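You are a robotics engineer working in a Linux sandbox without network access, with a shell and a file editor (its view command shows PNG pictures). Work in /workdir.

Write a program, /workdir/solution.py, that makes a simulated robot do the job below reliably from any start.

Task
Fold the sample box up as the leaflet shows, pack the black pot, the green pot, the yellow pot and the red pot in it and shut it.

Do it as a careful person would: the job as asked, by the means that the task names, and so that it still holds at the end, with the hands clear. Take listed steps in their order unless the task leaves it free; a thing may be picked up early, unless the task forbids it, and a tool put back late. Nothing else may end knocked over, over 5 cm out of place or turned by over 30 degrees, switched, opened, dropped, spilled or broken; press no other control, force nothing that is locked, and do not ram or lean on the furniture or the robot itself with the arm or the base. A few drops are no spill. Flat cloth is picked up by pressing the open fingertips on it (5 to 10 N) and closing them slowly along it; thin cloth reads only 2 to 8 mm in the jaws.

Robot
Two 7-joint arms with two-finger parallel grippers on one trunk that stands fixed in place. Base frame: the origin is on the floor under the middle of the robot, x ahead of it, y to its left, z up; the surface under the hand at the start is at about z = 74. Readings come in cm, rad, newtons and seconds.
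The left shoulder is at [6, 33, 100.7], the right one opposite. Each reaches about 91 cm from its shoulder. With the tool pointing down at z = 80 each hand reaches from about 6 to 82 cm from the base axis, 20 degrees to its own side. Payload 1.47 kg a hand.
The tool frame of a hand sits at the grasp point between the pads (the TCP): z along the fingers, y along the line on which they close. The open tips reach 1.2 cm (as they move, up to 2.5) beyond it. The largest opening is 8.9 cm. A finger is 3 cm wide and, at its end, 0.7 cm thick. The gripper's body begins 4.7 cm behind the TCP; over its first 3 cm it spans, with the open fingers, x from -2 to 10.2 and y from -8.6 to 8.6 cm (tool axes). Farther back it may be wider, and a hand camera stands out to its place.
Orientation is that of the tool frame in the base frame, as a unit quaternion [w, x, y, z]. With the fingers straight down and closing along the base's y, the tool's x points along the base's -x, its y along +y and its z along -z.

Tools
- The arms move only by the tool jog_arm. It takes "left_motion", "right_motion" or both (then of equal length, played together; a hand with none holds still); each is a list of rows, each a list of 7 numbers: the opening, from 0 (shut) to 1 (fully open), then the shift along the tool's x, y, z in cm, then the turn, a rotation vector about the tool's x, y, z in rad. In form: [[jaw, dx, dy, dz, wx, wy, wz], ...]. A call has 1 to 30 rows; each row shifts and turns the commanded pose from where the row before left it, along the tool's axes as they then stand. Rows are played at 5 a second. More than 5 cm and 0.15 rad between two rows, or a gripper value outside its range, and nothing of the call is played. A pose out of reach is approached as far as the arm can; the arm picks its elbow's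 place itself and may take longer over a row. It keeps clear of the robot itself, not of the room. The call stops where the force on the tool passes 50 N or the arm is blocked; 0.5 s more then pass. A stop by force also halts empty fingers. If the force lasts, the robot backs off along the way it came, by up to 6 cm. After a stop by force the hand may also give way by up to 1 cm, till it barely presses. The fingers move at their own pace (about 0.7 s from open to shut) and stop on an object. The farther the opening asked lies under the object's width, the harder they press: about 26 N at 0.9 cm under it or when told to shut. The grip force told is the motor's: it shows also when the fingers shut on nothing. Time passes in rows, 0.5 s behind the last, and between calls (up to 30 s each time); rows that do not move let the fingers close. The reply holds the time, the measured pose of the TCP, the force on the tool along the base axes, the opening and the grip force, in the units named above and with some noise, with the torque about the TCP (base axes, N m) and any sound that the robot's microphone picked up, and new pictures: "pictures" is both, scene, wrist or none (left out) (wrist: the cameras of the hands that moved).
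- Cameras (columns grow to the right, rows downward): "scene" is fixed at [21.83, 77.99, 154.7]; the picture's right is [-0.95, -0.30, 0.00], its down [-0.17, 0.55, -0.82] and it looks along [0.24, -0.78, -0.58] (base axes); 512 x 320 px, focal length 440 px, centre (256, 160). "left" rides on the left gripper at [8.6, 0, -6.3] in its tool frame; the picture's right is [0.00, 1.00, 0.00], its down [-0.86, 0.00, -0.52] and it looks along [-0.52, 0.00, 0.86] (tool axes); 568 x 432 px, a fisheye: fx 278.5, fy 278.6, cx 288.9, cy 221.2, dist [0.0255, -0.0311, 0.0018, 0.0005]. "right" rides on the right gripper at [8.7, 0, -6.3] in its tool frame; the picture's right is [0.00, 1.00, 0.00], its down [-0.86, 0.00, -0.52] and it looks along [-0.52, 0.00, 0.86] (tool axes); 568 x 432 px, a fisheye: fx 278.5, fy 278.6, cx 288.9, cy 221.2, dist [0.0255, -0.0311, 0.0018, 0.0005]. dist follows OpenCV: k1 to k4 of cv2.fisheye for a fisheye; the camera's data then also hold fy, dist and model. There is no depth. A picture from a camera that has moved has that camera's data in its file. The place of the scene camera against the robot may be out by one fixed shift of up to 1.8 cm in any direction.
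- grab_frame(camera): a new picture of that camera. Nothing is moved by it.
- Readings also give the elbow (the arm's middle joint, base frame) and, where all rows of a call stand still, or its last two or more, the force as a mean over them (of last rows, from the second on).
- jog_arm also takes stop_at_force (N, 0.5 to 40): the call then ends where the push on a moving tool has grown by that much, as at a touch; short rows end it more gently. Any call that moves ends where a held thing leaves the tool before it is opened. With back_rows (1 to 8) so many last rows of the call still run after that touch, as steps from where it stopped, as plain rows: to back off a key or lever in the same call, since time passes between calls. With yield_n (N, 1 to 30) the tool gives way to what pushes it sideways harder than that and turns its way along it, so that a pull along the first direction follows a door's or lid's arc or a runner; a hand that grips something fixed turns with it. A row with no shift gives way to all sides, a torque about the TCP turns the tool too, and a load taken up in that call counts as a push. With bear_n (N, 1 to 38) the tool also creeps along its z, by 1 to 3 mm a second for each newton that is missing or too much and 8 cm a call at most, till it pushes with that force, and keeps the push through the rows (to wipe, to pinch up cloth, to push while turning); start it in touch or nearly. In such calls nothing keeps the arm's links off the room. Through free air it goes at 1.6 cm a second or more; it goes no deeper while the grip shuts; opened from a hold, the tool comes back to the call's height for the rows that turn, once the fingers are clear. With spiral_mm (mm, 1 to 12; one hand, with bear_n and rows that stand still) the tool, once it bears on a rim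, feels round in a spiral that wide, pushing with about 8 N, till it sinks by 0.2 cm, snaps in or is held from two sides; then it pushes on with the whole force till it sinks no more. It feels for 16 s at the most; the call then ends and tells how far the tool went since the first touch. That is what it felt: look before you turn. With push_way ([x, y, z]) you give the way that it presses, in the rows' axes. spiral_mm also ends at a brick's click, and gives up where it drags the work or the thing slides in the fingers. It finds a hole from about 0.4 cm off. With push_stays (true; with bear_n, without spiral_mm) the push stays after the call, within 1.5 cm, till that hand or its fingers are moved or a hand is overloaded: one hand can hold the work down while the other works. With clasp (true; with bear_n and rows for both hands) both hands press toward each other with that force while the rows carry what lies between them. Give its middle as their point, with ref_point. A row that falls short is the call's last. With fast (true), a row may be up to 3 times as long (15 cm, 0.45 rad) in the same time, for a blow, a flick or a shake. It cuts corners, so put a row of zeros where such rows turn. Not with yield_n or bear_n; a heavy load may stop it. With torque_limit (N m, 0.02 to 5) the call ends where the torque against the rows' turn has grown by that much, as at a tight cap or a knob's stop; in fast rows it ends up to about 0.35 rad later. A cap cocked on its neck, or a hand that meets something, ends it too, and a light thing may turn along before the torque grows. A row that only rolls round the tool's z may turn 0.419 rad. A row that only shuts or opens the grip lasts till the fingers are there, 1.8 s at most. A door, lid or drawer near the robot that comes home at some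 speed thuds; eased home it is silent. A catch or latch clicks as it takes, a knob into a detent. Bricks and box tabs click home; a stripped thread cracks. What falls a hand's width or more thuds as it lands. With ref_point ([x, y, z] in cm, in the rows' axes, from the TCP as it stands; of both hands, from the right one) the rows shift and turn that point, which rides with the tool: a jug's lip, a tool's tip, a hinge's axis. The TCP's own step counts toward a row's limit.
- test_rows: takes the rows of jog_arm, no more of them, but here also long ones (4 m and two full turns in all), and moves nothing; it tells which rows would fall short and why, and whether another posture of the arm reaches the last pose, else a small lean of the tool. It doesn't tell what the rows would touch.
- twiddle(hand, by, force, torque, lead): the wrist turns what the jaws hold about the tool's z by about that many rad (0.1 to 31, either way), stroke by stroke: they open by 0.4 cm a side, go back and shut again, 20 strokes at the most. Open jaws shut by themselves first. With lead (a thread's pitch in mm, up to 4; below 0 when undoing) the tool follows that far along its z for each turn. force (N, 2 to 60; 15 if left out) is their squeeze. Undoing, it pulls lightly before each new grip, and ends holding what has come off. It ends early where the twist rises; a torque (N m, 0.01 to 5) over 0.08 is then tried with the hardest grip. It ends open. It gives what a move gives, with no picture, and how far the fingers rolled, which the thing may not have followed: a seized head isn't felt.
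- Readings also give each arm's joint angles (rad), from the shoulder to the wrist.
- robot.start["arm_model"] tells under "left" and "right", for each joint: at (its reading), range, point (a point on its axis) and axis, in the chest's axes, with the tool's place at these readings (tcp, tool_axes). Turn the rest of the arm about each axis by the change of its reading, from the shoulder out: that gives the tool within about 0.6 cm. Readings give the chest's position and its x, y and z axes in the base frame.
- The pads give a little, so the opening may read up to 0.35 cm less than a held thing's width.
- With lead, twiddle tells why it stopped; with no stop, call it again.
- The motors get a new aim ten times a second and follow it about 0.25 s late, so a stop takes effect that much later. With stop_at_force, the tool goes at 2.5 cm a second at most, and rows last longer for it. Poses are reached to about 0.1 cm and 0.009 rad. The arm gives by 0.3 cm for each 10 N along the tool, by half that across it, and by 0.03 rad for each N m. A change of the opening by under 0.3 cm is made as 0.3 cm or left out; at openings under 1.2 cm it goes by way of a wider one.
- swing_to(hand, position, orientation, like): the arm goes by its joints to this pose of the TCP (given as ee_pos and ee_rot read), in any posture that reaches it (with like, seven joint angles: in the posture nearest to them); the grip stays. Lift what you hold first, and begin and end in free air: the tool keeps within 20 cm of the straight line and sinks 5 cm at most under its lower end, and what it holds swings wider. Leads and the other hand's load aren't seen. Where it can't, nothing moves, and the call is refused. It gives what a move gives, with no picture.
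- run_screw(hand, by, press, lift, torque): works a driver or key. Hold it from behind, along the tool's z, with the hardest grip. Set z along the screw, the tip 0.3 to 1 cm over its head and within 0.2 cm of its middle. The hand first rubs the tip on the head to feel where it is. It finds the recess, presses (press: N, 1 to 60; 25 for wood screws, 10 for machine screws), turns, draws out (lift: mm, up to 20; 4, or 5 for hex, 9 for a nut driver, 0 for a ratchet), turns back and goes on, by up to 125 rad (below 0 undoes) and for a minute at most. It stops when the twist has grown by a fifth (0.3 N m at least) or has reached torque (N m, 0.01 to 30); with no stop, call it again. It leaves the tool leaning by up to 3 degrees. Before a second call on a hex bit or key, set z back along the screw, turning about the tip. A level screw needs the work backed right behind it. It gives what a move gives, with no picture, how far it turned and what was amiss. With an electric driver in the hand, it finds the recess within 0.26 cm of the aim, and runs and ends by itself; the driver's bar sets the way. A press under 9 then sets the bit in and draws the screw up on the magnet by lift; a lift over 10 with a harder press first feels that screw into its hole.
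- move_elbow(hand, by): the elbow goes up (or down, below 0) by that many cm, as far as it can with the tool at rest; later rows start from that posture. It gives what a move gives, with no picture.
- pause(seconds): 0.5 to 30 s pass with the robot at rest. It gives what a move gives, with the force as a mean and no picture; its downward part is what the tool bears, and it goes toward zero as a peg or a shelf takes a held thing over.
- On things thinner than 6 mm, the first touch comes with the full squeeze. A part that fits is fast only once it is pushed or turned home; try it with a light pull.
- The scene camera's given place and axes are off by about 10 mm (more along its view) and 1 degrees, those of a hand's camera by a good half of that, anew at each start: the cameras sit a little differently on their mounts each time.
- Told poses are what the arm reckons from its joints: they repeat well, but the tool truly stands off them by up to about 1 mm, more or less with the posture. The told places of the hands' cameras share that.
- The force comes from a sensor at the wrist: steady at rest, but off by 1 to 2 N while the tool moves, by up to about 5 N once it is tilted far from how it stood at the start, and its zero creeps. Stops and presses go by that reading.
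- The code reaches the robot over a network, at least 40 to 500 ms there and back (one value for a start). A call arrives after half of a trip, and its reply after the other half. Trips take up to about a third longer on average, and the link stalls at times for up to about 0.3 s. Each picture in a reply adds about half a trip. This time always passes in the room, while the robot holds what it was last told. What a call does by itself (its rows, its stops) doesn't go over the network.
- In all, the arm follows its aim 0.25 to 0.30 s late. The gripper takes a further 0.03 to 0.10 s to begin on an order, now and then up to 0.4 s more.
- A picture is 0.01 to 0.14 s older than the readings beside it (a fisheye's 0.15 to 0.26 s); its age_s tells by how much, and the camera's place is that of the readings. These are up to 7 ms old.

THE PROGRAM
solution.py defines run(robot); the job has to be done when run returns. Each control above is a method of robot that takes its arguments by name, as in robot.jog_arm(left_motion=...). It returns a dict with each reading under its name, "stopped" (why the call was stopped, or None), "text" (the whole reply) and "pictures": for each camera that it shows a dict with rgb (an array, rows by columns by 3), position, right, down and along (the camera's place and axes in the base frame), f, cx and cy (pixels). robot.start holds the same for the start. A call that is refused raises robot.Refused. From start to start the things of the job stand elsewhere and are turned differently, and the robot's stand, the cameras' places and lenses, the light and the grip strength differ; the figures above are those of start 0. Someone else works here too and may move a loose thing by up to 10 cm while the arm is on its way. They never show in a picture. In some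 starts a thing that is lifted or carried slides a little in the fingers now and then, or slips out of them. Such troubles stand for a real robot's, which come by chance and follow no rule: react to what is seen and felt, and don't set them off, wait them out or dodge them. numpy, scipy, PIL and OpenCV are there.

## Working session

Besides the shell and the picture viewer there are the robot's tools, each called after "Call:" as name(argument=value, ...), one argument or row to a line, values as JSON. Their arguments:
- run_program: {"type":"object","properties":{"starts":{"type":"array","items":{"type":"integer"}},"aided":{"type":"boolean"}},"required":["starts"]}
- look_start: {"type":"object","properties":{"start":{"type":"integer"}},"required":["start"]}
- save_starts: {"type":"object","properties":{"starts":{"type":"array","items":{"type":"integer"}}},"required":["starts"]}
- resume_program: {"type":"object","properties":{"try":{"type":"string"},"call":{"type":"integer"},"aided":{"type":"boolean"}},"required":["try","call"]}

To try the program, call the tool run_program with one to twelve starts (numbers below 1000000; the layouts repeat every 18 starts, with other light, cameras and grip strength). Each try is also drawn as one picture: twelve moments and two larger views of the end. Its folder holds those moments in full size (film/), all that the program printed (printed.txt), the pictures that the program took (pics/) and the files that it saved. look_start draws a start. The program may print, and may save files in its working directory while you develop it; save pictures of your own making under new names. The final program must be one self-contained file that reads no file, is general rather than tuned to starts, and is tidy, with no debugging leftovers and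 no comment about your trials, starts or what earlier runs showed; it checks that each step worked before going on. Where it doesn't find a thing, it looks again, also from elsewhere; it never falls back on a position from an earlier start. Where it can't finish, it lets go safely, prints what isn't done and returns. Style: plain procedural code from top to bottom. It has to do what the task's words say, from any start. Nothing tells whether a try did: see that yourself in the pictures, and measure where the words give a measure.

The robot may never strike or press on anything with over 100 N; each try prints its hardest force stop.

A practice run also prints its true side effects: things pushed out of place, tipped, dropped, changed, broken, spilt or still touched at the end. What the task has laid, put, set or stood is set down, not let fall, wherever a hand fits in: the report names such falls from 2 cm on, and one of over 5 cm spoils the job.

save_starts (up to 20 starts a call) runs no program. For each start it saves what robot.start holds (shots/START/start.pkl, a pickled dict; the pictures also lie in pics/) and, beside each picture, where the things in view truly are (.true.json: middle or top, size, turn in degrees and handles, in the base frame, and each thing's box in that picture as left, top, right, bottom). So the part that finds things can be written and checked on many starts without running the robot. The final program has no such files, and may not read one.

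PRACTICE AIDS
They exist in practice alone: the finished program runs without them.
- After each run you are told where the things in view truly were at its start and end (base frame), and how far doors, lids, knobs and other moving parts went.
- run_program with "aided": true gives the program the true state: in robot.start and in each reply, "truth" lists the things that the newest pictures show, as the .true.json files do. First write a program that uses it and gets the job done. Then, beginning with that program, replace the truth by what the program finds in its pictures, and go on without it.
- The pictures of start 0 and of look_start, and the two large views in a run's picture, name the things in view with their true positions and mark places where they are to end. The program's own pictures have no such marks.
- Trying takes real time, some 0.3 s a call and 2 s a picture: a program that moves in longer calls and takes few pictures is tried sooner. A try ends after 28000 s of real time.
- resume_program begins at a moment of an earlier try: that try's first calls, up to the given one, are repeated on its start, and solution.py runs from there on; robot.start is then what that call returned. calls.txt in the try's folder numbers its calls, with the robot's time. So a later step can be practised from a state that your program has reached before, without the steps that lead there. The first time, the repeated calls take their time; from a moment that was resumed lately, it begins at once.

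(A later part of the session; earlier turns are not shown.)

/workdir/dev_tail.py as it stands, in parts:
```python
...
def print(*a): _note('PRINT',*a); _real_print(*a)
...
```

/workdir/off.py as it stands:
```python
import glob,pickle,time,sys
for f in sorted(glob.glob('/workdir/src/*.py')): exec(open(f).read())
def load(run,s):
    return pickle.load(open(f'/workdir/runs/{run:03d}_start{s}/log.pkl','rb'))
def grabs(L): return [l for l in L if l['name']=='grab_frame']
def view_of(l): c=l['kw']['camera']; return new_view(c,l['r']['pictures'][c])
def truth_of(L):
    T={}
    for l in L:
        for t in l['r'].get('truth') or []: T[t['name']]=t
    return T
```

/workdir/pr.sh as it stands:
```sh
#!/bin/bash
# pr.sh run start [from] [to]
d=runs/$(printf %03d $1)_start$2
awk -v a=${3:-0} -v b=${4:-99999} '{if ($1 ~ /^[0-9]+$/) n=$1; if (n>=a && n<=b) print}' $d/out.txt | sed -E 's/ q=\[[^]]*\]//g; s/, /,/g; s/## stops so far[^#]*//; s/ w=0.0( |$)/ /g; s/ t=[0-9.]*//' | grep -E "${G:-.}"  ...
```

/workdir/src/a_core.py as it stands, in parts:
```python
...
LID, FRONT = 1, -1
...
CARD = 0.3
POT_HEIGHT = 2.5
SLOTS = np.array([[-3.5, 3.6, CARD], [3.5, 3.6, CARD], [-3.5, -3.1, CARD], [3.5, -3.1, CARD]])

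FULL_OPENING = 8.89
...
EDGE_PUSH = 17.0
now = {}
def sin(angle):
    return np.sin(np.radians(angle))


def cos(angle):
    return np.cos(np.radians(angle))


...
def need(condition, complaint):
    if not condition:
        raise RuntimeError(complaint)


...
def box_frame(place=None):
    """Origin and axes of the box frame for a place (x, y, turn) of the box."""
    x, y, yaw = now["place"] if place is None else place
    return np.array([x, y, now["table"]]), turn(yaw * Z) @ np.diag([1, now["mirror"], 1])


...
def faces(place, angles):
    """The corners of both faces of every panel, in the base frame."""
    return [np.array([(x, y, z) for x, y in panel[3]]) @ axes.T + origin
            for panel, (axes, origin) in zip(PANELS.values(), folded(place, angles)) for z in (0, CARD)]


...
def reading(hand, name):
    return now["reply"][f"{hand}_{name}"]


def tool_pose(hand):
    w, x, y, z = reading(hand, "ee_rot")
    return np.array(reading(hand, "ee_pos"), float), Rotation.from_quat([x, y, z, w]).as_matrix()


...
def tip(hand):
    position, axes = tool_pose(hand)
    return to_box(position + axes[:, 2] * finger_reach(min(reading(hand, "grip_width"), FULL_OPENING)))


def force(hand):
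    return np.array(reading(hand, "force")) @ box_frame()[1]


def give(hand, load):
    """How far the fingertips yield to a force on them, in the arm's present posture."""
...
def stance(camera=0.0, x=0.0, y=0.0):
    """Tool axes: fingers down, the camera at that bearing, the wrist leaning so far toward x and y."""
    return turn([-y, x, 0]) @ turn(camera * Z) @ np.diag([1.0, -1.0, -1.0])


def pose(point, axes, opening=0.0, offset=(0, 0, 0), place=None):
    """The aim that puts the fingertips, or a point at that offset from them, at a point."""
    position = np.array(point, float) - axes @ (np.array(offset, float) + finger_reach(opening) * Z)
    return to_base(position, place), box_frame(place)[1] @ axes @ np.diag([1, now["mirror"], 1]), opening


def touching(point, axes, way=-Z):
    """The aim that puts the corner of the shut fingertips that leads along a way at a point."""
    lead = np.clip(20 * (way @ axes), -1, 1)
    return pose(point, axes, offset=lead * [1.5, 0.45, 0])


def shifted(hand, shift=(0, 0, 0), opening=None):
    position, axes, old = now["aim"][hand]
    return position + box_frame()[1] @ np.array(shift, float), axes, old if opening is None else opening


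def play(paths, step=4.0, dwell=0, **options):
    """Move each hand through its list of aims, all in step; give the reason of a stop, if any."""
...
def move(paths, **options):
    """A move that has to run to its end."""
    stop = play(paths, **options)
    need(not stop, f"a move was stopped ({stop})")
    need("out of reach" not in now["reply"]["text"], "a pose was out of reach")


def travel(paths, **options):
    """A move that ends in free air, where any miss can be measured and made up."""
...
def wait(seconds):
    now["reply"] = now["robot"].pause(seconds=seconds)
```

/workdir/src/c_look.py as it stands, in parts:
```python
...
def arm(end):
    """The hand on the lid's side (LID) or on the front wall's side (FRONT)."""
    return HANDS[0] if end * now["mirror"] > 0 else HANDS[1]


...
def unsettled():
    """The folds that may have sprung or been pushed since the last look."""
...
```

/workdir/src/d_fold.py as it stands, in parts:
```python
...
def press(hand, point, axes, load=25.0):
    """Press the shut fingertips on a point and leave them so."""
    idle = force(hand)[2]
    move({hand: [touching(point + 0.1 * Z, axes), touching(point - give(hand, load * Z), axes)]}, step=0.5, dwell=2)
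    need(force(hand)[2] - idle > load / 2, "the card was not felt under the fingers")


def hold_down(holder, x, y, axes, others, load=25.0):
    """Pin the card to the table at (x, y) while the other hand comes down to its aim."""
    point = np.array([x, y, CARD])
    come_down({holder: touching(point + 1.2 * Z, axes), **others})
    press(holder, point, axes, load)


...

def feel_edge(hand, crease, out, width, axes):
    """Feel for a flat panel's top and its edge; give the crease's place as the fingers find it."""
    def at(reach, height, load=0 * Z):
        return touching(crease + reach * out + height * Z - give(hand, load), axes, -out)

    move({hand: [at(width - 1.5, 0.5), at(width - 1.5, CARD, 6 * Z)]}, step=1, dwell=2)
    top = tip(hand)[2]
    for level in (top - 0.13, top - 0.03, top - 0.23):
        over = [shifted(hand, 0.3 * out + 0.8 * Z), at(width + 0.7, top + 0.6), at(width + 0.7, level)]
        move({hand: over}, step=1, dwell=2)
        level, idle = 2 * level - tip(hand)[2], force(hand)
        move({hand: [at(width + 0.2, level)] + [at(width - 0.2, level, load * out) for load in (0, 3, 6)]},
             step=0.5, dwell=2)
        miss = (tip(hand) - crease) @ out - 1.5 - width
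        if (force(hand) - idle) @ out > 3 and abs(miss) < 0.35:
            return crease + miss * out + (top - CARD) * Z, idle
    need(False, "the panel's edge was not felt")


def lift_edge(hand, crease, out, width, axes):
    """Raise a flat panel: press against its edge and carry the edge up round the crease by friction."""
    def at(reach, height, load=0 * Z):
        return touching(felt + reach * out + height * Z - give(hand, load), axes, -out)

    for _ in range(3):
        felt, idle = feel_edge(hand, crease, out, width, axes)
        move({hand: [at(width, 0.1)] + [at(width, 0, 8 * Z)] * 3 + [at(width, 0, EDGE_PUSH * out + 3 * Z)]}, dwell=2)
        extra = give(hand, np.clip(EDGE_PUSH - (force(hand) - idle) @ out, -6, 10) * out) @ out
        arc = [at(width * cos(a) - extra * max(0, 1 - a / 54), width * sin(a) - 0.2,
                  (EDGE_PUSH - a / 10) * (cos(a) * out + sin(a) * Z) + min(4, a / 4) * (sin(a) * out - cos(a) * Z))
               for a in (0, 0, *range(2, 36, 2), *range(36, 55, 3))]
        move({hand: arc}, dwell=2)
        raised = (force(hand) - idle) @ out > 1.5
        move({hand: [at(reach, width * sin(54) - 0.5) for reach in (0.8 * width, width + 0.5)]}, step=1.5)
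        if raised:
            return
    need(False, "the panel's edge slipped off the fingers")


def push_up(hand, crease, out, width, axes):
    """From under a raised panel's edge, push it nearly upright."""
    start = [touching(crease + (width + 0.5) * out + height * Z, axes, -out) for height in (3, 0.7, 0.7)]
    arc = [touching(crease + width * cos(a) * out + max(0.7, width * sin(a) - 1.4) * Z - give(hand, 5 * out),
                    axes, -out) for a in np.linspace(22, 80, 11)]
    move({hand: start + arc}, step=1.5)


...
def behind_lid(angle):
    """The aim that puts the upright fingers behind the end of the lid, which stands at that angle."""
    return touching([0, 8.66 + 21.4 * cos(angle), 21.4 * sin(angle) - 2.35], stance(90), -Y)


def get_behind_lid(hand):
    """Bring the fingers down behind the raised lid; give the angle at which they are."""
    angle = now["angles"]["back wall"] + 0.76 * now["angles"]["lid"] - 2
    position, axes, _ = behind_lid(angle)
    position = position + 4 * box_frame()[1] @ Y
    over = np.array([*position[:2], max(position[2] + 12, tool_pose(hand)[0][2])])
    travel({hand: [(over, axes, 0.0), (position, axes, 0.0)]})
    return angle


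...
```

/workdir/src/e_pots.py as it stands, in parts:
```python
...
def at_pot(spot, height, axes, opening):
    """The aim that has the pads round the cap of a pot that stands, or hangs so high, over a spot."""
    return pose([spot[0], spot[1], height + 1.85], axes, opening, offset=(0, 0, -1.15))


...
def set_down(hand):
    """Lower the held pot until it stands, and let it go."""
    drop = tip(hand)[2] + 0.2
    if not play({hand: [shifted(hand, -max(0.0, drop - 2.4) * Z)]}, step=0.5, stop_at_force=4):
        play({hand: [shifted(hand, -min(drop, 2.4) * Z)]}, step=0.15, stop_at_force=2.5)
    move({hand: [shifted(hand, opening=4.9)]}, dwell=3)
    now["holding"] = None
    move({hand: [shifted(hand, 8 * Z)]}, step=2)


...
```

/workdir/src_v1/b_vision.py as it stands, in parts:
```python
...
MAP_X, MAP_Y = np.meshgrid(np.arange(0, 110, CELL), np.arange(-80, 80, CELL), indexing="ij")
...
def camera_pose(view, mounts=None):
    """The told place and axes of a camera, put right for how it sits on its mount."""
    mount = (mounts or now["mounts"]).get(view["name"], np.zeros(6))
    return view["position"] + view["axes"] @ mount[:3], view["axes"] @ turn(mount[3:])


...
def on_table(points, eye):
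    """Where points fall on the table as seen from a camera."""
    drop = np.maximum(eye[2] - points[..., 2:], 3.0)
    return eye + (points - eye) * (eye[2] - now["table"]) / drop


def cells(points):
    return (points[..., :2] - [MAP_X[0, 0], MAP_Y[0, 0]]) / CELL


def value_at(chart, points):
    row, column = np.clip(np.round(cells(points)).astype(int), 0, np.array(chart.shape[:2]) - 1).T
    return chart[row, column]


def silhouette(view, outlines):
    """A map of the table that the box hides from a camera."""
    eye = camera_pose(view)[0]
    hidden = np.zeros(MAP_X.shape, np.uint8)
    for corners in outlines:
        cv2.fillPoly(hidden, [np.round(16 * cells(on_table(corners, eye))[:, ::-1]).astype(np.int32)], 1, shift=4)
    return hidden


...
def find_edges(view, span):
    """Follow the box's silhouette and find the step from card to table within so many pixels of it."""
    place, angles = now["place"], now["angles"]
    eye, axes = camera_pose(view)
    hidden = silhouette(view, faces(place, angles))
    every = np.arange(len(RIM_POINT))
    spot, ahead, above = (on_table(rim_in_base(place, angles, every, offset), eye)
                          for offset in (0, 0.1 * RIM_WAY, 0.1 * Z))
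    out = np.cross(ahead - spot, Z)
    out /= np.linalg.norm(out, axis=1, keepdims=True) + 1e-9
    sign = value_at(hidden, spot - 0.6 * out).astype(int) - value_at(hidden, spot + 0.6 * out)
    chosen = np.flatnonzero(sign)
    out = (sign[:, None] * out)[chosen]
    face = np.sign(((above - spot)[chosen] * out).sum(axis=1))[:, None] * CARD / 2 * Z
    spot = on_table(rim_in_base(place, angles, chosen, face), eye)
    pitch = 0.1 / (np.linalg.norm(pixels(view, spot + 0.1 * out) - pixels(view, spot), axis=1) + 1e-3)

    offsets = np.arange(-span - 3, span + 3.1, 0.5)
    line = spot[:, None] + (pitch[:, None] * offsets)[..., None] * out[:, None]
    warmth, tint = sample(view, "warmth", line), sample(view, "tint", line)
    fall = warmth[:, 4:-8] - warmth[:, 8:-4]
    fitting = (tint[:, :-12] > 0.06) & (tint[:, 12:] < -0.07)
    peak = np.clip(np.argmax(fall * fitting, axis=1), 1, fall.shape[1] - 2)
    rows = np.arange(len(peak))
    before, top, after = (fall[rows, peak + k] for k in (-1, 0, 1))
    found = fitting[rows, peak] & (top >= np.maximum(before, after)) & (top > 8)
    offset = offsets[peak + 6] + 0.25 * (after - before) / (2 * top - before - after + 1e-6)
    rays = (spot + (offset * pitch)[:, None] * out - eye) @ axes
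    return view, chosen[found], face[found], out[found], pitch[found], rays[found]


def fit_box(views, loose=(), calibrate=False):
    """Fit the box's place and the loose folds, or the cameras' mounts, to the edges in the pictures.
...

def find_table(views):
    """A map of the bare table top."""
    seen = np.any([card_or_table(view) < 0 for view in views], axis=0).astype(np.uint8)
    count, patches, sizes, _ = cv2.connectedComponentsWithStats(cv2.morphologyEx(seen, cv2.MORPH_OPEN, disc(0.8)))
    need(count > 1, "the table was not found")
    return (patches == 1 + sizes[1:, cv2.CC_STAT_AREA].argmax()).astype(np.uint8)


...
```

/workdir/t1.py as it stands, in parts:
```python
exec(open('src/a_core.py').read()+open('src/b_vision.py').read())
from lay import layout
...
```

View /workdir/tmp/a.png

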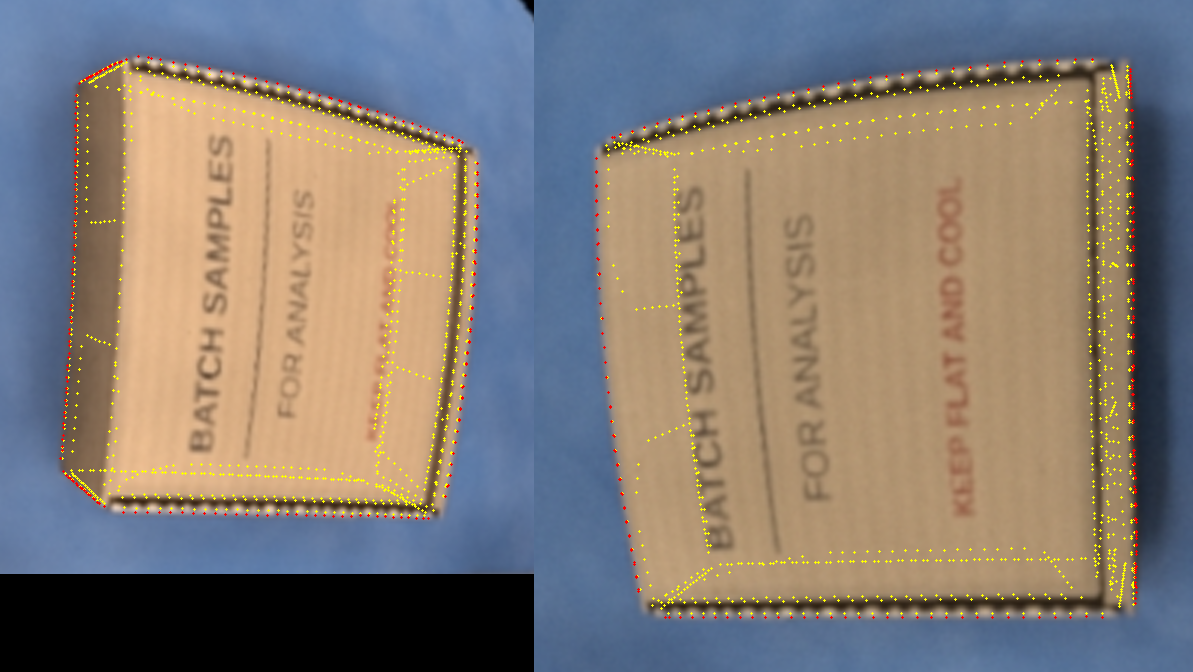

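```bash
cd /workdir; W=170 ./pr.sh 41 0 216 292 | grep -v -E "snap|FIT"; python - <<'EOF'
exec(open('off.py').read())
L=load(41,0)
for l in grabs(L):
    if l['n']>213 and l['n']<296:
        print(l['n'],[(t['name'][0],*t['centre'],t['tilt']) for t in l['r']['truth'] if t['name'].endswith(' pot') and 'goal' not in t['name']])
EOF
```

```text
216 look_for_pots.go_to_lookouts.travel | l tip=[7.95,-10.04,19.07] e=[-0.1,0.0,0.1] F=[0.3,0.8,0.6] | r tip=[8.05,20.03,23.82] e=[0.0,-0.0,-0.2] F=[0.4,1.3,-0.2] 
219 pack_pot.pick_pot.travel | l tip=[-1.92,-20.06,23.97] e=[0.1,0.1,-0.0] F=[0.3,0.7,0.7] 
220 pack_pot.pick_pot.travel | r tip=[23.75,30.58,9.62] e=[0.0,0.0,-0.2] F=[0.4,1.2,-0.3] w=6.03
222 pack_pot.pick_pot.move | r tip=[23.86,30.65,3.66] e=[0.0,-0.0,-0.1] F=[0.2,1.3,-0.1] w=6.03
223 pack_pot.pick_pot.move | r tip=[23.88,30.67,0.72] e=[0.1,-0.0,-0.1] F=[2.4,0.9,2.0] w=6.03
224 pack_pot.pick_pot.move | r tip=[23.87,30.71,0.74] e=[-0.1,-0.1,0.2] F=[-2.5,2.2,9.0] w=3.92
225 pack_pot.carry.move | r tip=[14.42,3.65,6.87] e=[0.0,-0.0,-0.2] F=[0.4,0.9,-0.7] w=3.92
226 pack_pot.carry.move | r tip=[-3.05,3.6,6.13] e=[0.0,0.0,-0.2] F=[0.2,1.1,-0.6] w=3.92
227 attempt.pack_pot.set_down | r tip=[-3.1,3.56,2.25] e=[-0.0,0.0,-0.2] F=[0.5,1.0,-0.6] w=3.92
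228 attempt.pack_pot.set_down | r tip=[-3.08,3.63,2.04] e=[0.0,-0.0,2.0] F=[0.4,1.1,-0.2] w=3.92 STOP stopped in row 3 (right hand): the force on the tool changed by as m
229 pack_pot.set_down.move | r tip=[-3.13,3.62,2.16] e=[0.0,0.0,0.0] F=[0.4,1.1,-0.2] w=4.92
230 pack_pot.set_down.move | r tip=[-3.12,3.61,10.12] e=[0.0,0.0,-0.0] F=[0.5,1.0,-0.3] w=4.92
231 look_for_pots.go_to_lookouts.travel | l tip=[7.94,-9.96,19.08] e=[-0.1,-0.0,0.1] F=[0.1,0.8,0.7] | r tip=[8.0,19.97,24.0] e=[0.0,0.0,-0.0] F=[0.6,1.1,-0.3] 
234 pack_pot.pick_pot.travel | r tip=[-1.93,27.87,24.03] e=[0.1,0.1,0.0] F=[0.6,0.6,-0.1] 
235 pack_pot.pick_pot.travel | l tip=[21.93,0.9,9.91] e=[-0.1,-0.1,0.2] F=[0.2,0.7,1.2] w=6.03
236 pack_pot.pick_pot.travel | l tip=[22.02,0.79,9.74] e=[0.0,0.0,-0.0] F=[0.3,0.9,1.2] w=6.03
238 pack_pot.pick_pot.move | l tip=[21.83,0.92,3.74] e=[-0.0,0.1,0.0] F=[0.3,0.9,1.1] w=6.03
239 pack_pot.pick_pot.move | l tip=[21.85,0.98,0.69] e=[0.0,0.0,-0.0] F=[0.1,0.8,0.8] w=6.03
240 pack_pot.pick_pot.move | l tip=[21.97,0.96,0.56] e=[0.1,0.1,0.1] F=[0.6,-0.3,3.4] w=3.92
241 pack_pot.carry.move | l tip=[14.25,3.57,6.97] e=[0.0,0.0,-0.0] F=[0.9,0.7,0.4] w=3.92
242 pack_pot.carry.move | l tip=[3.77,3.52,6.35] e=[0.0,0.1,0.0] F=[0.2,0.7,0.5] w=3.92
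243 attempt.pack_pot.set_down | l tip=[3.76,3.57,2.17] e=[0.0,0.0,0.0] F=[0.4,0.9,0.5] w=3.92
244 attempt.pack_pot.set_down | l tip=[3.81,3.5,0.82] e=[0.1,0.1,1.1] F=[-0.0,0.3,1.2] w=3.92 STOP stopped in row 11 (left hand): the force on the tool changed by as much
245 pack_pot.set_down.move | l tip=[3.8,3.5,0.93] e=[0.0,0.0,0.0] F=[-0.0,0.5,1.0] w=4.88
246 pack_pot.set_down.move | l tip=[3.71,3.48,8.91] e=[-0.1,0.0,-0.0] F=[-0.0,0.6,0.9] w=4.88
247 look_for_pots.go_to_lookouts.travel | l tip=[7.88,-9.97,18.99] e=[-0.1,-0.0,-0.0] F=[0.1,0.8,0.9] | r tip=[8.02,19.82,24.05] e=[0.0,0.2,0.0] F=[0.4,1.2,-0.4] 
250 pack_pot.pick_pot.travel | l tip=[-2.19,-19.99,23.96] e=[-0.2,-0.0,-0.0] F=[0.1,0.7,1.0] 
251 pack_pot.pick_pot.travel | l tip=[-1.95,-19.98,23.98] e=[0.0,-0.0,-0.0] F=[0.3,0.7,1.3] 
252 pack_pot.pick_pot.travel | r tip=[23.45,6.74,9.75] e=[-0.1,0.2,-0.0] F=[0.4,1.2,-0.2] w=6.03
253 pack_pot.pick_pot.travel | r tip=[23.51,6.97,9.8] e=[-0.0,-0.0,0.0] F=[0.4,1.2,-0.3] w=6.03
255 pack_pot.pick_pot.move | r tip=[23.66,6.83,3.87] e=[0.0,-0.1,0.1] F=[0.2,1.2,0.0] w=6.03
256 pack_pot.pick_pot.move | r tip=[23.72,6.8,0.8] e=[0.1,-0.0,0.0] F=[0.4,1.3,0.0] w=6.03
257 pack_pot.pick_pot.move | r tip=[23.82,6.57,0.69] e=[0.0,0.1,0.3] F=[-0.9,-0.0,3.6] w=2.85
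PRINT pack_pot: the yellow pot was not caught
258 look_for_pots.go_to_lookouts.travel | l tip=[8.03,-10.02,18.96] e=[0.1,0.0,-0.0] F=[0.3,0.9,1.0] | r tip=[8.09,20.08,23.82] e=[0.1,-0.1,-0.2] F=[0.2,1.2,-0.4] 
259 look_for_pots.go_to_lookouts.travel | r tip=[7.96,19.94,24.04] e=[-0.0,0.1,0.0] F=[0.5,1.1,-0.3] 
262 pack_pot.pick_pot.travel | r tip=[-2.03,27.93,24.04] e=[-0.0,0.1,0.0] F=[0.3,0.9,-0.3] 
263 pack_pot.pick_pot.travel | l tip=[19.64,-1.75,9.51] e=[-0.0,0.1,-0.2] F=[-0.0,0.7,1.1] w=5.99
264 pack_pot.pick_pot.travel | l tip=[19.69,-1.67,9.73] e=[0.0,-0.0,0.0] F=[-0.0,0.7,1.1] w=5.99
266 pack_pot.pick_pot.move | l tip=[19.65,-1.66,3.68] e=[0.0,0.0,-0.0] F=[0.4,0.6,0.9] w=5.99
267 pack_pot.pick_pot.move | l tip=[19.62,-1.61,0.73] e=[-0.0,-0.0,0.0] F=[0.3,0.8,1.1] w=5.99
268 pack_pot.pick_pot.move | l tip=[19.64,-1.64,0.45] e=[-0.0,0.0,0.1] F=[0.6,0.2,1.8] w=3.92
269 pack_pot.carry.move | l tip=[14.03,-3.16,6.97] e=[0.0,0.1,-0.0] F=[0.3,1.3,0.9] w=3.92
270 pack_pot.carry.move | l tip=[-3.48,-3.21,6.33] e=[-0.0,0.1,0.1] F=[0.3,0.9,0.6] w=3.92
271 attempt.pack_pot.set_down | l tip=[-3.53,-3.21,2.15] e=[-0.1,0.1,0.0] F=[0.1,0.7,0.4] w=3.92
272 attempt.pack_pot.set_down | l tip=[-3.59,-3.19,0.72] e=[-0.1,0.1,1.0] F=[0.1,0.7,0.7] w=3.92 STOP stopped in row 11 (left hand): the force on the tool changed by as m
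273 pack_pot.set_down.move | l tip=[-3.6,-3.19,0.84] e=[0.0,0.0,0.0] F=[0.3,0.9,0.9] w=4.88
274 pack_pot.set_down.move | l tip=[-3.54,-3.18,8.85] e=[0.1,-0.0,0.0] F=[0.1,1.1,0.9] w=4.88
275 look_for_pots.go_to_lookouts.travel | l tip=[8.03,-9.98,19.01] e=[0.0,-0.0,0.0] F=[-0.0,1.0,0.9] | r tip=[7.93,19.91,24.09] e=[-0.1,0.1,0.1] F=[0.5,1.3,-0.2] 
278 pack_pot.pick_pot.travel | l tip=[-1.95,-19.96,24.07] e=[0.0,-0.0,0.1] F=[0.2,0.9,0.9] 
279 pack_pot.pick_pot.travel | r tip=[19.67,19.69,9.8] e=[-0.0,0.1,0.1] F=[0.6,0.9,-0.2] w=6.03
281 pack_pot.pick_pot.move | r tip=[19.67,19.66,3.77] e=[0.0,0.2,0.1] F=[0.4,0.7,-0.1] w=6.03
282 pack_pot.pick_pot.move | r tip=[19.61,19.72,0.76] e=[-0.0,0.2,0.1] F=[0.4,0.8,0.0] w=6.03
283 pack_pot.pick_pot.move | r tip=[19.69,19.71,0.5] e=[0.0,0.2,0.1] F=[0.8,1.4,0.4] w=3.92
284 pack_pot.carry.move | r tip=[14.08,-3.24,7.16] e=[0.0,0.1,0.2] F=[0.4,0.6,-0.8] w=3.92
285 pack_pot.carry.move | r tip=[3.57,-3.27,6.42] e=[-0.0,0.2,0.1] F=[0.3,1.0,-0.6] w=3.92
286 attempt.pack_pot.set_down | r tip=[3.49,-3.31,2.17] e=[-0.1,0.2,0.1] F=[0.2,0.8,-0.7] w=3.92
287 attempt.pack_pot.set_down | r tip=[3.5,-3.29,2.03] e=[-0.1,0.2,2.4] F=[0.6,0.7,0.1] w=3.92 STOP stopped in row 3 (right hand): the force on the tool changed by as muc
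288 pack_pot.set_down.move | r tip=[3.48,-3.29,2.16] e=[-0.0,0.0,0.0] F=[0.4,0.9,-0.1] w=4.92
289 pack_pot.set_down.move | r tip=[3.46,-3.29,10.15] e=[-0.0,0.0,-0.0] F=[0.5,0.9,-0.4] w=4.92
290 look_for_pots.go_to_lookouts.travel | l tip=[8.07,-10.01,19.05] e=[0.1,-0.0,0.0] F=[-0.1,0.4,0.9] | r tip=[7.97,20.07,24.0] e=[-0.0,-0.1,-0.0] F=[0.4,1.1,-0.4] 
214 [('b', 66.4, -24.6, 75.2, 0), ('g', 64.5, 5.4, 75.2, 0), ('y', 66.0, -0.9, 75.2, 0), ('r', 62.6, -13.9, 75.2, 0)]
215 [('b', 66.4, -24.6, 75.2, 0), ('g', 64.5, 5.4, 75.2, 0), ('y', 66.0, -0.9, 75.2, 0), ('r', 62.6, -13.9, 75.2, 0)]
217 [('b', 66.4, -24.6, 75.2, 0), ('g', 64.5, 5.4, 75.2, 0), ('y', 66.0, -0.9, 75.2, 0), ('r', 62.6, -13.9, 75.2, 0)]
218 [('b', 66.4, -24.6, 75.2, 0), ('g', 64.5, 5.4, 75.2, 0), ('y', 66.0, -0.9, 75.2, 0), ('r', 62.6, -13.9, 75.2, 0)]
221 [('b', 66.4, -24.6, 75.2, 0), ('g', 64.5, 5.4, 75.2, 0), ('y', 66.0, -0.9, 75.2, 0), ('r', 62.6, -13.9, 75.2, 0)]
232 [('b', 39.2, 2.0, 75.5, 0), ('g', 64.5, 5.4, 75.2, 0), ('y', 66.0, -0.9, 75.2, 0), ('r', 62.6, -13.9, 75.2, 0)]
233 [('b', 39.2, 2.0, 75.5, 0), ('g', 64.5, 5.4, 75.2, 0), ('y', 66.0, -0.9, 75.2, 0), ('r', 62.6, -13.9, 75.2, 0)]
237 [('b', 39.2, 2.0, 75.5, 0), ('g', 64.5, 5.4, 75.2, 0), ('y', 66.0, -0.9, 75.2, 0), ('r', 62.6, -13.9, 75.2, 0)]
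248 [('b', 39.2, 2.0, 75.5, 0), ('g', 46.3, 2.4, 75.5, 0), ('y', 66.0, -0.9, 75.2, 0), ('r', 62.6, -13.9, 75.2, 0)]
249 [('b', 39.2, 2.0, 75.5, 0), ('g', 46.3, 2.4, 75.5, 0), ('y', 66.0, -0.9, 75.2, 0), ('r', 62.6, -13.9, 75.2, 0)]
254 [('b', 39.2, 2.0, 75.5, 0), ('g', 46.3, 2.4, 75.5, 0), ('y', 66.0, -0.9, 75.2, 0), ('r', 62.6, -13.9, 75.2, 0)]
260 [('b', 39.2, 2.0, 75.5, 0), ('g', 46.3, 2.4, 75.5, 0), ('y', 62.4, 7.8, 75.2, 0), ('r', 62.6, -13.9, 75.2, 0)]
261 [('b', 39.2, 2.0, 75.5, 0), ('g', 46.3, 2.4, 75.5, 0), ('y', 62.4, 7.8, 75.2, 0), ('r', 62.6, -13.9, 75.2, 0)]
265 [('b', 39.2, 2.0, 75.5, 0), ('g', 46.3, 2.4, 75.5, 0), ('y', 62.4, 7.8, 75.2, 0), ('r', 62.6, -13.9, 75.2, 0)]
276 [('b', 39.2, 2.0, 75.5, 0), ('g', 46.3, 2.4, 75.5, 0), ('y', 39.1, 9.0, 75.5, 0), ('r', 62.6, -13.9, 75.2, 0)]
277 [('b', 39.2, 2.0, 75.5, 0), ('g', 46.3, 2.4, 75.5, 0), ('y', 39.1, 9.0, 75.5, 0), ('r', 62.6, -13.9, 75.2, 0)]
280 [('b', 39.2, 2.0, 75.5, 0), ('g', 46.3, 2.4, 75.5, 0), ('y', 39.1, 9.0, 75.5, 0), ('r', 62.6, -13.9, 75.2, 0)]
291 [('b', 39.2, 2.0, 75.5, 0), ('g', 46.3, 2.4, 75.5, 0), ('y', 39.1, 9.0, 75.5, 0), ('r', 46.1, 9.1, 75.5, 0)]
292 [('b', 39.2, 2.0, 75.5, 0), ('g', 46.3, 2.4, 75.5, 0), ('y', 39.1, 9.0, 75.5, 0), ('r', 46.1, 9.1, 75.5, 0)]
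294 [('b', 39.2, 2.0, 75.5, 0), ('g', 46.3, 2.4, 75.5, 0), ('y', 39.1, 9.0, 75.5, 0), ('r', 46.1, 9.1, 75.5, 0)]
295 [('b', 39.2, 2.0, 75.5, 0), ('g', 46.3, 2.4, 75.5, 0), ('y', 39.1, 9.0, 75.5, 0), ('r', 46.1, 9.1, 75.5, 0)]
```

```bash
cd /workdir; python - <<'EOF'
p='src/d_fold.py'; s=open(p).read()
a=s.index('def feel_edge'); b=s.index('def push_up')
s=s[:a]+'''def feel_edge(hand, crease, out, width, axes):
    """Set the fingertips against a flat panel's edge, just off the table; give the crease's place as they find it."""
    def at(reach, height, load=0 * Z):
        return touching(crease + reach * out + height * Z - give(hand, load), axes, -out)

    move({hand: [at(width - 1.5, 0.5), at(width - 1.5, CARD, 6 * Z)]}, step=1, dwell=2)
    top = tip(hand)[2]
    level = top - 0.19
    for slack in (0.06, 0.08, 0.1, 0.12, 0.14):
        move({hand: [shifted(hand, out + Z), at(width + 0.7, top + 0.6), at(width + 0.7, level)]}, step=1, dwell=2)
        idle = force(hand)
        move({hand: [at(width + 0.2, level)] + [at(width - 0.2, level, load * out) for load in (0, 3, 6)]},
             step=0.5, dwell=2)
        miss, high = (tip(hand) - crease) @ out - 1.5 - width, tip(hand)[2] - (top - 0.19)
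        if (force(hand) - idle) @ out > 3 and -0.55 < miss < 0.4 and high < slack:
            return crease + miss * out + tip(hand)[2] * Z, idle
        level += 0.1 if miss >= 0.4 else -np.clip(high, 0.03, 0.13)
    need(False, "the panel's edge was not felt")


def lift_edge(hand, crease, out, width, axes):
    """Raise a flat panel: press against its edge and carry the edge up round the crease by friction."""
    def at(reach, height, load=0 * Z):
        return touching(felt + reach * out + height * Z - give(hand, load), axes, -out)

    for _ in range(3):
        felt, idle = feel_edge(hand, crease, out, width, axes)
        move({hand: [at(width, 0, 12 * out), at(width, 0, EDGE_PUSH * out)]}, dwell=2)
        extra = give(hand, np.clip(EDGE_PUSH - (force(hand) - idle) @ out, -6, 10) * out) @ out
        arc = [at(width * cos(a) - extra * (1 - a / 54), width * sin(a) - min(0.3, a / 30),
                  (EDGE_PUSH - a / 10) * (cos(a) * out + sin(a) * Z) + min(4, a / 4) * (sin(a) * out - cos(a) * Z))
               for a in (0, 0, *range(2, 36, 2), *range(36, 55, 3))]
        move({hand: arc}, dwell=2)
        raised = (force(hand) - idle) @ out > 1.5
        move({hand: [at(reach, width * sin(54) - 0.6) for reach in (0.8 * width, width + 0.5)]}, step=1.5)
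        if raised:
            return
    need(False, "the panel's edge slipped off the fingers")


'''+s[b:]

a=s.index('def get_behind_lid')
s=s[:a]+'''def lid_slope():
    return now["angles"]["back wall"] + 0.76 * now["angles"]["lid"]


def get_behind_lid(hand):
    """Bring the fingers down behind the raised lid; give the angle at which they are."""
    angle = lid_slope() - 2
    position, axes, _ = behind_lid(angle)
    position = position + 4 * box_frame()[1] @ Y
    over = np.array([*position[:2], max(position[2] + 12, tool_pose(hand)[0][2])])
    travel({hand: [(over, axes, 0.0), (position, axes, 0.0)]})
    return angle


def raise_lid():
    """Pull the lid up by its flap, so that the back wall's crease gives and not the lid's."""
    hand, start = arm(LID), max(0.0, lid_slope())

    def grip(angle, opening=0.0, reach=1.8):
        slope = np.interp(angle, [0, 45, 75], [68, 113, 122])
        radius = 21.41 + 0.15 * (angle > start)
        end = np.array([0, 8.66 + radius * cos(angle), CARD / 2 + radius * sin(angle)])
        return pose(end + reach * (cos(slope) * Y + sin(slope) * Z), stance(0, 0, 90 - slope), opening)

    hold_down(arm(FRONT), 0, -1, stance(-90, 0, -15), {})
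    travel({hand: [grip(start, 3.5, 11), grip(start, 3.5, 6)]})
    move({hand: [grip(start, 3.5)]}, step=0.5, stop_at_force=8)
    move({hand: [grip(start)]}, dwell=2)
    need(reading(hand, "grip_width") > 0.1, "the flap was not caught")
    now["angles"]["back wall"] = 24.0
    move({hand: [grip(a) for a in np.linspace(start, 75, 26)]}, dwell=2)
    need(reading(hand, "grip_width") > 0.1, "the flap slipped out of the fingers")
    move({hand: [grip(a) for a in np.linspace(75, 35, 10)]}, dwell=2)
    move({hand: [grip(35, 3.5)] * 3 + [grip(35, 3.5, 7)]})
    move({hand: [behind_lid(a) for a in np.arange(get_behind_lid(hand), 97, 4)]})
    now["angles"]["back wall"] = 31.0
    move({hand: [behind_lid(a) for a in range(90, 29, -10)]})
    move({hand: [shifted(hand, [0, 4, 6])]})


def on_lid(angle, reach, lean):
    """The aim that puts the fingertips on the lid's top when the lid is that far from shut."""
    back = np.array([0, sin(angle), cos(angle)])
    point = np.array([0, 8.66, 5.25]) + reach * np.array([0, -cos(angle), sin(angle)]) + CARD / 2 * back
    return touching(point, stance(90, 0, lean), -back)


def tuck_lid():
    """One hand brings the lid over and down while the other tucks the flap in behind the front wall."""
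    hand, helper = arm(LID), arm(FRONT)

    def tuck(*points):
        return {helper: [touching([0, y, z], stance(-90, 0, -10), Y) for y, z in points]}

    travel(tuck((-22, 12)))
    move({hand: [behind_lid(a) for a in np.arange(min(90, get_behind_lid(hand)), 93, 4)]})
    now["angles"].update({"back wall": 45.0, "lid": 35.0})
    move({hand: [on_lid(a, np.interp(a, [25, 80], [10.5, 13.8]), np.interp(a, [50, 80], [15, 0]))
                 for a in range(80, 24, -5)]}, dwell=2)
    travel(tuck((-13, 9), (-10.5, 7.6)))
    move(tuck((-9.2, 7.5), (-8.6, 6.9), (-8, 6.4), (-7.5, 6.1), (-7.2, 6)), step=0.5, dwell=2)
    move({hand: [on_lid(a, 10.5, 15) for a in (23, 21, 19, 17, 15, 14, 13)]}, dwell=2)
    move(tuck((-9, 6.5), (-13, 9), (-22, 12)))


def shut_lid():
    """Press the tucked lid home, let go, and feel that it stays down."""
    hand = arm(LID)
    if now["angles"]["back wall"] + now["angles"]["lid"] < 160:
        tuck_lid()
    else:
        travel({hand: [on_lid(45, 14, 15), on_lid(22, 11.5, 15)]})
    move({hand: [on_lid(a, 11.5, 15) for a in (13, 10, 7, 4, 2, 0, -1)]}, dwell=2)
    move({hand: [shifted(hand, Z), shifted(hand, 5 * Z)]}, step=1)
    wait(3)
    stop = play({hand: [on_lid(-5, 11.5, 15)]}, step=0.25, stop_at_force=3)
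    gape = tip(hand)[2] - 5.5
    move({hand: [shifted(hand, 8 * Z)]}, step=1)
    need(stop, "the lid was not felt")
    now["angles"].update({"back wall": 90.0, "lid": 90 - np.degrees(gape / 11.5), "flap": 90.0})
'''
open(p,'w').write(s)

p='src/e_pots.py'; s=open(p).read()
s=s.replace('''    return pose([spot[0], spot[1], height + 1.85], axes, opening, offset=(0, 0, -1.15))
''','''    position, axes, _ = pose([spot[0], spot[1], height + 1.85], axes, POT_WIDTH, offset=(0, 0, -1.15))
    return position, axes, opening
''')
a=s.index('    drop = tip(hand)[2] + 0.2'); b=s.index('    move({hand: [shifted(hand, opening=4.9)]}')
s=s[:a]+'''    idle = force(hand)[2]
    play({hand: [shifted(hand, (1.3 - tip(hand)[2]) * Z)]}, step=0.4, dwell=2, stop_at_force=5)
    for _ in range(30):
        if force(hand)[2] - idle < 2 and tip(hand)[2] > 0:
            move({hand: [shifted(hand, -0.2 * Z)]}, dwell=2)
'''+s[b:]
open(p,'w').write(s)

p='src/a_core.py'; s=open(p).read()
s=s.replace("POT_HEIGHT = 2.5\n","POT_HEIGHT = 2.5\nPOT_WIDTH = 4.0\n")
open(p,'w').write(s)

p='src/b_vision.py'; s=open(p).read()
s=s.replace('''def value_at(chart, points):
    row, column = np.clip(np.round(cells(points)).astype(int), 0, np.array(chart.shape[:2]) - 1).T
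''','''def value_at(chart, points):
    fine = len(chart) // len(MAP_X)
    row, column = np.clip(np.round(fine * cells(points)).astype(int), 0, np.array(chart.shape[:2]) - 1).T
''')
s=s.replace('''def silhouette(view, outlines):
    """A map of the table that the box hides from a camera."""
    eye = camera_pose(view)[0]
    hidden = np.zeros(MAP_X.shape, np.uint8)
    for corners in outlines:
        cv2.fillPoly(hidden, [np.round(16 * cells(on_table(corners, eye))[:, ::-1]).astype(np.int32)], 1, shift=4)
''','''def silhouette(view, outlines, fine=1):
    """A map, so many times finer than the others, of the table that the box hides from a camera."""
    eye = camera_pose(view)[0]
    hidden = np.zeros(fine * np.array(MAP_X.shape), np.uint8)
    for corners in outlines:
        polygon = np.round(16 * fine * cells(on_table(corners, eye))[:, ::-1]).astype(np.int32)
        cv2.fillPoly(hidden, [polygon], 1, shift=4)
''')
s=s.replace("hidden = silhouette(view, faces(place, angles))\n    every","hidden = silhouette(view, faces(place, angles), 4)\n    every")
s=s.replace('''    fitting = (tint[:, :-12] > 0.06) & (tint[:, 12:] < -0.07)
''','''    outermost = value_at(hidden, spot + 0.15 * out) == 0
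    fitting = (tint[:, :-12] > 0.06) & (tint[:, 12:] < -0.07) & outermost[:, None]
''')
s=s.replace("\n\n\n\ndef find_table","\n\ndef find_table")
open(p,'w').write(s)
EOF
cat > t9.py <<'EOF'
exec(open('off.py').read())
L=load(int(sys.argv[1]),int(sys.argv[2])); G=[g for g in grabs(L) if 'look' in g['tag']]
ang=None
for i in range(0,len(G),2):
    now.update(G[i]['now']); views=[view_of(G[i]),view_of(G[i+1])]
    if now['angles']['lid']>70: now['angles'].update({'near back ear':90,'far back ear':90})
    T={t['name']:t for g in G[i:i+2] for t in g['r']['truth']}
    t=time.time(); q=fit_box(views,unsettled())
    print(G[i]['n'],q[0],round(q[1],2),now['place'].round(2).tolist(),T['sample box']['centre'][:2] if 'sample box' in T else '',' '.join(f"{''.join(w[0] for w in n.split())}={v:.0f}" for n,v in now['angles'].items() if n in unsettled()),round(time.time()-t,1))
EOF
python t9.py 41 6; python t9.py 41 0
```

```text
16 440 1.0 [43.28, 0.18, -0.08] [43.3, 0.1]  0.2
32 526 1.0 [43.37, 0.16, 0.12] [43.4, 0.1] ns=85 nfe=-7 nbe=-7 0.4
52 538 1.0 [43.29, 0.2, -0.1] [43.3, 0.1] ns=85 nfe=-7 nbe=-7 fs=87 ffe=-12 fbe=-12 0.5
72 540 1.0 [43.3, 0.21, -0.09] [43.3, 0.1] ns=85 nfe=-7 nbe=90 fs=88 ffe=-12 fbe=89 0.4
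90 511 0.97 [43.27, 0.21, -0.1] [43.3, 0.1] ns=86 nfe=93 nbe=90 fs=88 ffe=91 fbe=89 0.5
130 474 0.9 [43.33, 0.35, 0.05] [43.3, 0.3] ns=88 nbe=90 fs=89 fbe=89 0.3
140 538 0.98 [43.33, 0.42, 0.01] [43.4, 0.3] ns=88 nbe=91 fs=88 fbe=90 0.4
150 536 0.98 [43.33, 0.41, -0.05] [43.4, 0.3] ns=88 nbe=92 fs=88 fbe=91 0.4
166 546 0.96 [43.33, 0.47, -0.59] [43.4, 0.3] ns=88 nbe=92 fs=88 fbe=91 0.4
182 541 0.98 [43.34, 0.48, -0.79] [43.4, 0.3] ns=88 nw=92 nbe=92 fs=88 fbe=92 0.4
199 547 0.99 [43.32, 0.49, -0.66] [43.4, 0.3] ns=88 nw=92 nbe=91 fs=88 fw=94 fbe=92 0.4
216 532 0.96 [43.31, 0.43, -0.64] [43.4, 0.3] f=66 ns=88 nw=92 nbe=91 fs=88 fw=94 fbe=92 0.5
233 467 0.97 [43.37, 0.44, -0.92] [43.4, 0.3] bw=33 l=-4 f=68 ns=88 nw=93 nbe=91 fs=88 fw=94 fbe=92 0.7
236 445 1.0 [43.41, 0.39, -0.92] [43.4, 0.3] bw=31 l=0 f=65 ns=88 nw=94 nbe=90 fs=88 fw=94 fbe=91 0.6
251 511 0.99 [43.41, 0.39, -0.96] [43.4, 0.3] bw=31 l=0 f=64 ns=88 nw=95 nbe=90 fs=86 fw=82 fbe=90 0.6
266 517 1.0 [43.41, 0.37, -0.97] [43.4, 0.3] bw=30 l=1 f=65 ns=88 nw=93 nbe=88 fs=86 fw=82 fbe=91 0.6
281 511 1.0 [43.41, 0.39, -0.97] [43.4, 0.3] bw=30 l=1 f=65 ns=88 nw=93 nbe=88 fs=85 fw=82 fbe=92 0.5
296 501 0.99 [43.42, 0.37, -0.95] [43.4, 0.3] bw=30 l=1 f=65 ns=88 nw=93 nbe=89 fs=86 fw=82 fbe=92 0.6
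299 469 0.99 [43.39, 0.45, -0.93] [43.4, 0.3] bw=33 l=-4 f=68 ns=88 nw=93 nbe=89 fs=88 fw=94 fbe=91 0.6
312 448 0.96 [43.44, 0.48, -1.02] [43.4, 0.3] bw=91 l=88 f=90 ns=89 nw=93 nbe=89 fs=89 fw=95 fbe=89 0.5
324 423 0.99 [43.43, 0.45, -1.01] [43.4, 0.3] bw=91 l=88 f=90 ns=89 nw=92 nbe=89 fs=89 fw=94 fbe=89 0.5
337 421 0.98 [43.4, 0.46, -1.03] [43.4, 0.3] bw=91 l=88 f=90 ns=89 nw=92 nbe=89 fs=89 fw=93 fbe=89 0.6
349 436 0.99 [43.41, 0.47, -0.97] [43.4, 0.3] bw=91 l=89 f=90 ns=89 nw=92 nbe=89 fs=89 fw=93 fbe=90 0.6
361 438 0.98 [43.4, 0.48, -1.03] [43.4, 0.3] bw=91 l=88 f=90 ns=89 nw=92 nbe=89 fs=89 fw=93 fbe=89 0.6
17 489 1.0 [45.74, -18.47, 15.38] [45.7, -18.5]  0.3
33 512 1.0 [45.86, -18.44, 15.03] [45.8, -18.4] ns=86 nfe=-10 nbe=-10 0.4
36 448 1.0 [45.99, -18.44, 14.9] [45.8, -18.4] ns=86 nfe=-11 nbe=-10 0.3
46 372 1.0 [42.9, 6.06, -0.13] [42.7, 6.1] ns=88 nfe=-12 nbe=-11 0.3
62 513 1.0 [42.7, 6.13, 0.13] [42.6, 6.1] ns=86 nfe=-11 nbe=-10 fs=87 ffe=-11 fbe=-11 0.5
80 508 0.99 [42.68, 6.15, 0.15] [42.6, 6.1] ns=87 nfe=-11 nbe=88 fs=87 ffe=-11 fbe=89 0.5
98 461 0.94 [42.68, 6.07, 0.12] [42.7, 6.1] ns=87 nfe=91 nbe=86 fs=87 ffe=91 fbe=89 0.5
138 476 0.95 [42.69, 5.88, -0.01] [42.7, 5.9] ns=89 nbe=88 fs=88 fbe=88 0.4
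148 479 0.94 [42.75, 5.8, 0.13] [42.7, 5.9] ns=88 nbe=87 fs=88 fbe=87 0.4
165 488 0.97 [42.64, 5.74, 0.78] [42.6, 5.8] ns=88 nw=93 nbe=87 fs=87 fbe=87 0.4
181 470 0.94 [42.65, 5.75, 0.53] [42.6, 5.8] ns=88 nw=94 nbe=86 fs=87 fw=93 fbe=86 0.5
198 470 0.93 [42.6, 5.83, 0.57] [42.6, 5.9] f=67 ns=88 nw=94 nbe=85 fs=87 fw=93 fbe=85 0.5
214 415 0.95 [42.69, 5.77, 0.6] [42.7, 5.9] bw=35 l=-6 f=69 ns=88 nw=95 nbe=84 fs=87 fw=94 fbe=85 0.6
217 422 1.0 [42.83, 5.71, 0.64] [42.7, 5.9] bw=34 l=-2 f=63 ns=86 nw=96 nbe=85 fs=89 fw=94 fbe=84 0.7
232 418 0.97 [42.85, 5.78, 0.51] [42.7, 5.9] bw=33 l=-1 f=63 ns=86 nw=99 nbe=86 fs=89 fw=82 fbe=82 0.6
248 428 0.98 [42.78, 5.77, 0.64] [42.7, 5.9] bw=33 l=-2 f=64 ns=87 nw=98 nbe=87 fs=86 fw=82 fbe=79 0.6
260 465 0.99 [42.75, 5.77, 0.74] [42.7, 5.9] bw=32 l=-1 f=63 ns=87 nw=96 nbe=89 fs=86 fw=82 fbe=77 0.6
276 482 0.99 [42.78, 5.79, 0.71] [42.7, 5.9] bw=32 l=-1 f=64 ns=88 nw=96 nbe=88 fs=86 fw=82 fbe=74 0.6
291 500 0.99 [42.73, 5.79, 0.76] [42.7, 5.9] bw=32 l=-1 f=64 ns=87 nw=96 nbe=88 fs=85 fw=82 fbe=71 0.5
294 441 0.96 [42.69, 5.83, 0.59] [42.7, 5.9] bw=34 l=-6 f=68 ns=88 nw=95 nbe=88 fs=88 fw=94 fbe=72 0.7
307 477 0.99 [42.67, 5.82, 0.75] [42.7, 5.9] bw=91 l=85 f=91 ns=89 nw=94 nbe=90 fs=89 fw=94 fbe=89 0.6
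```

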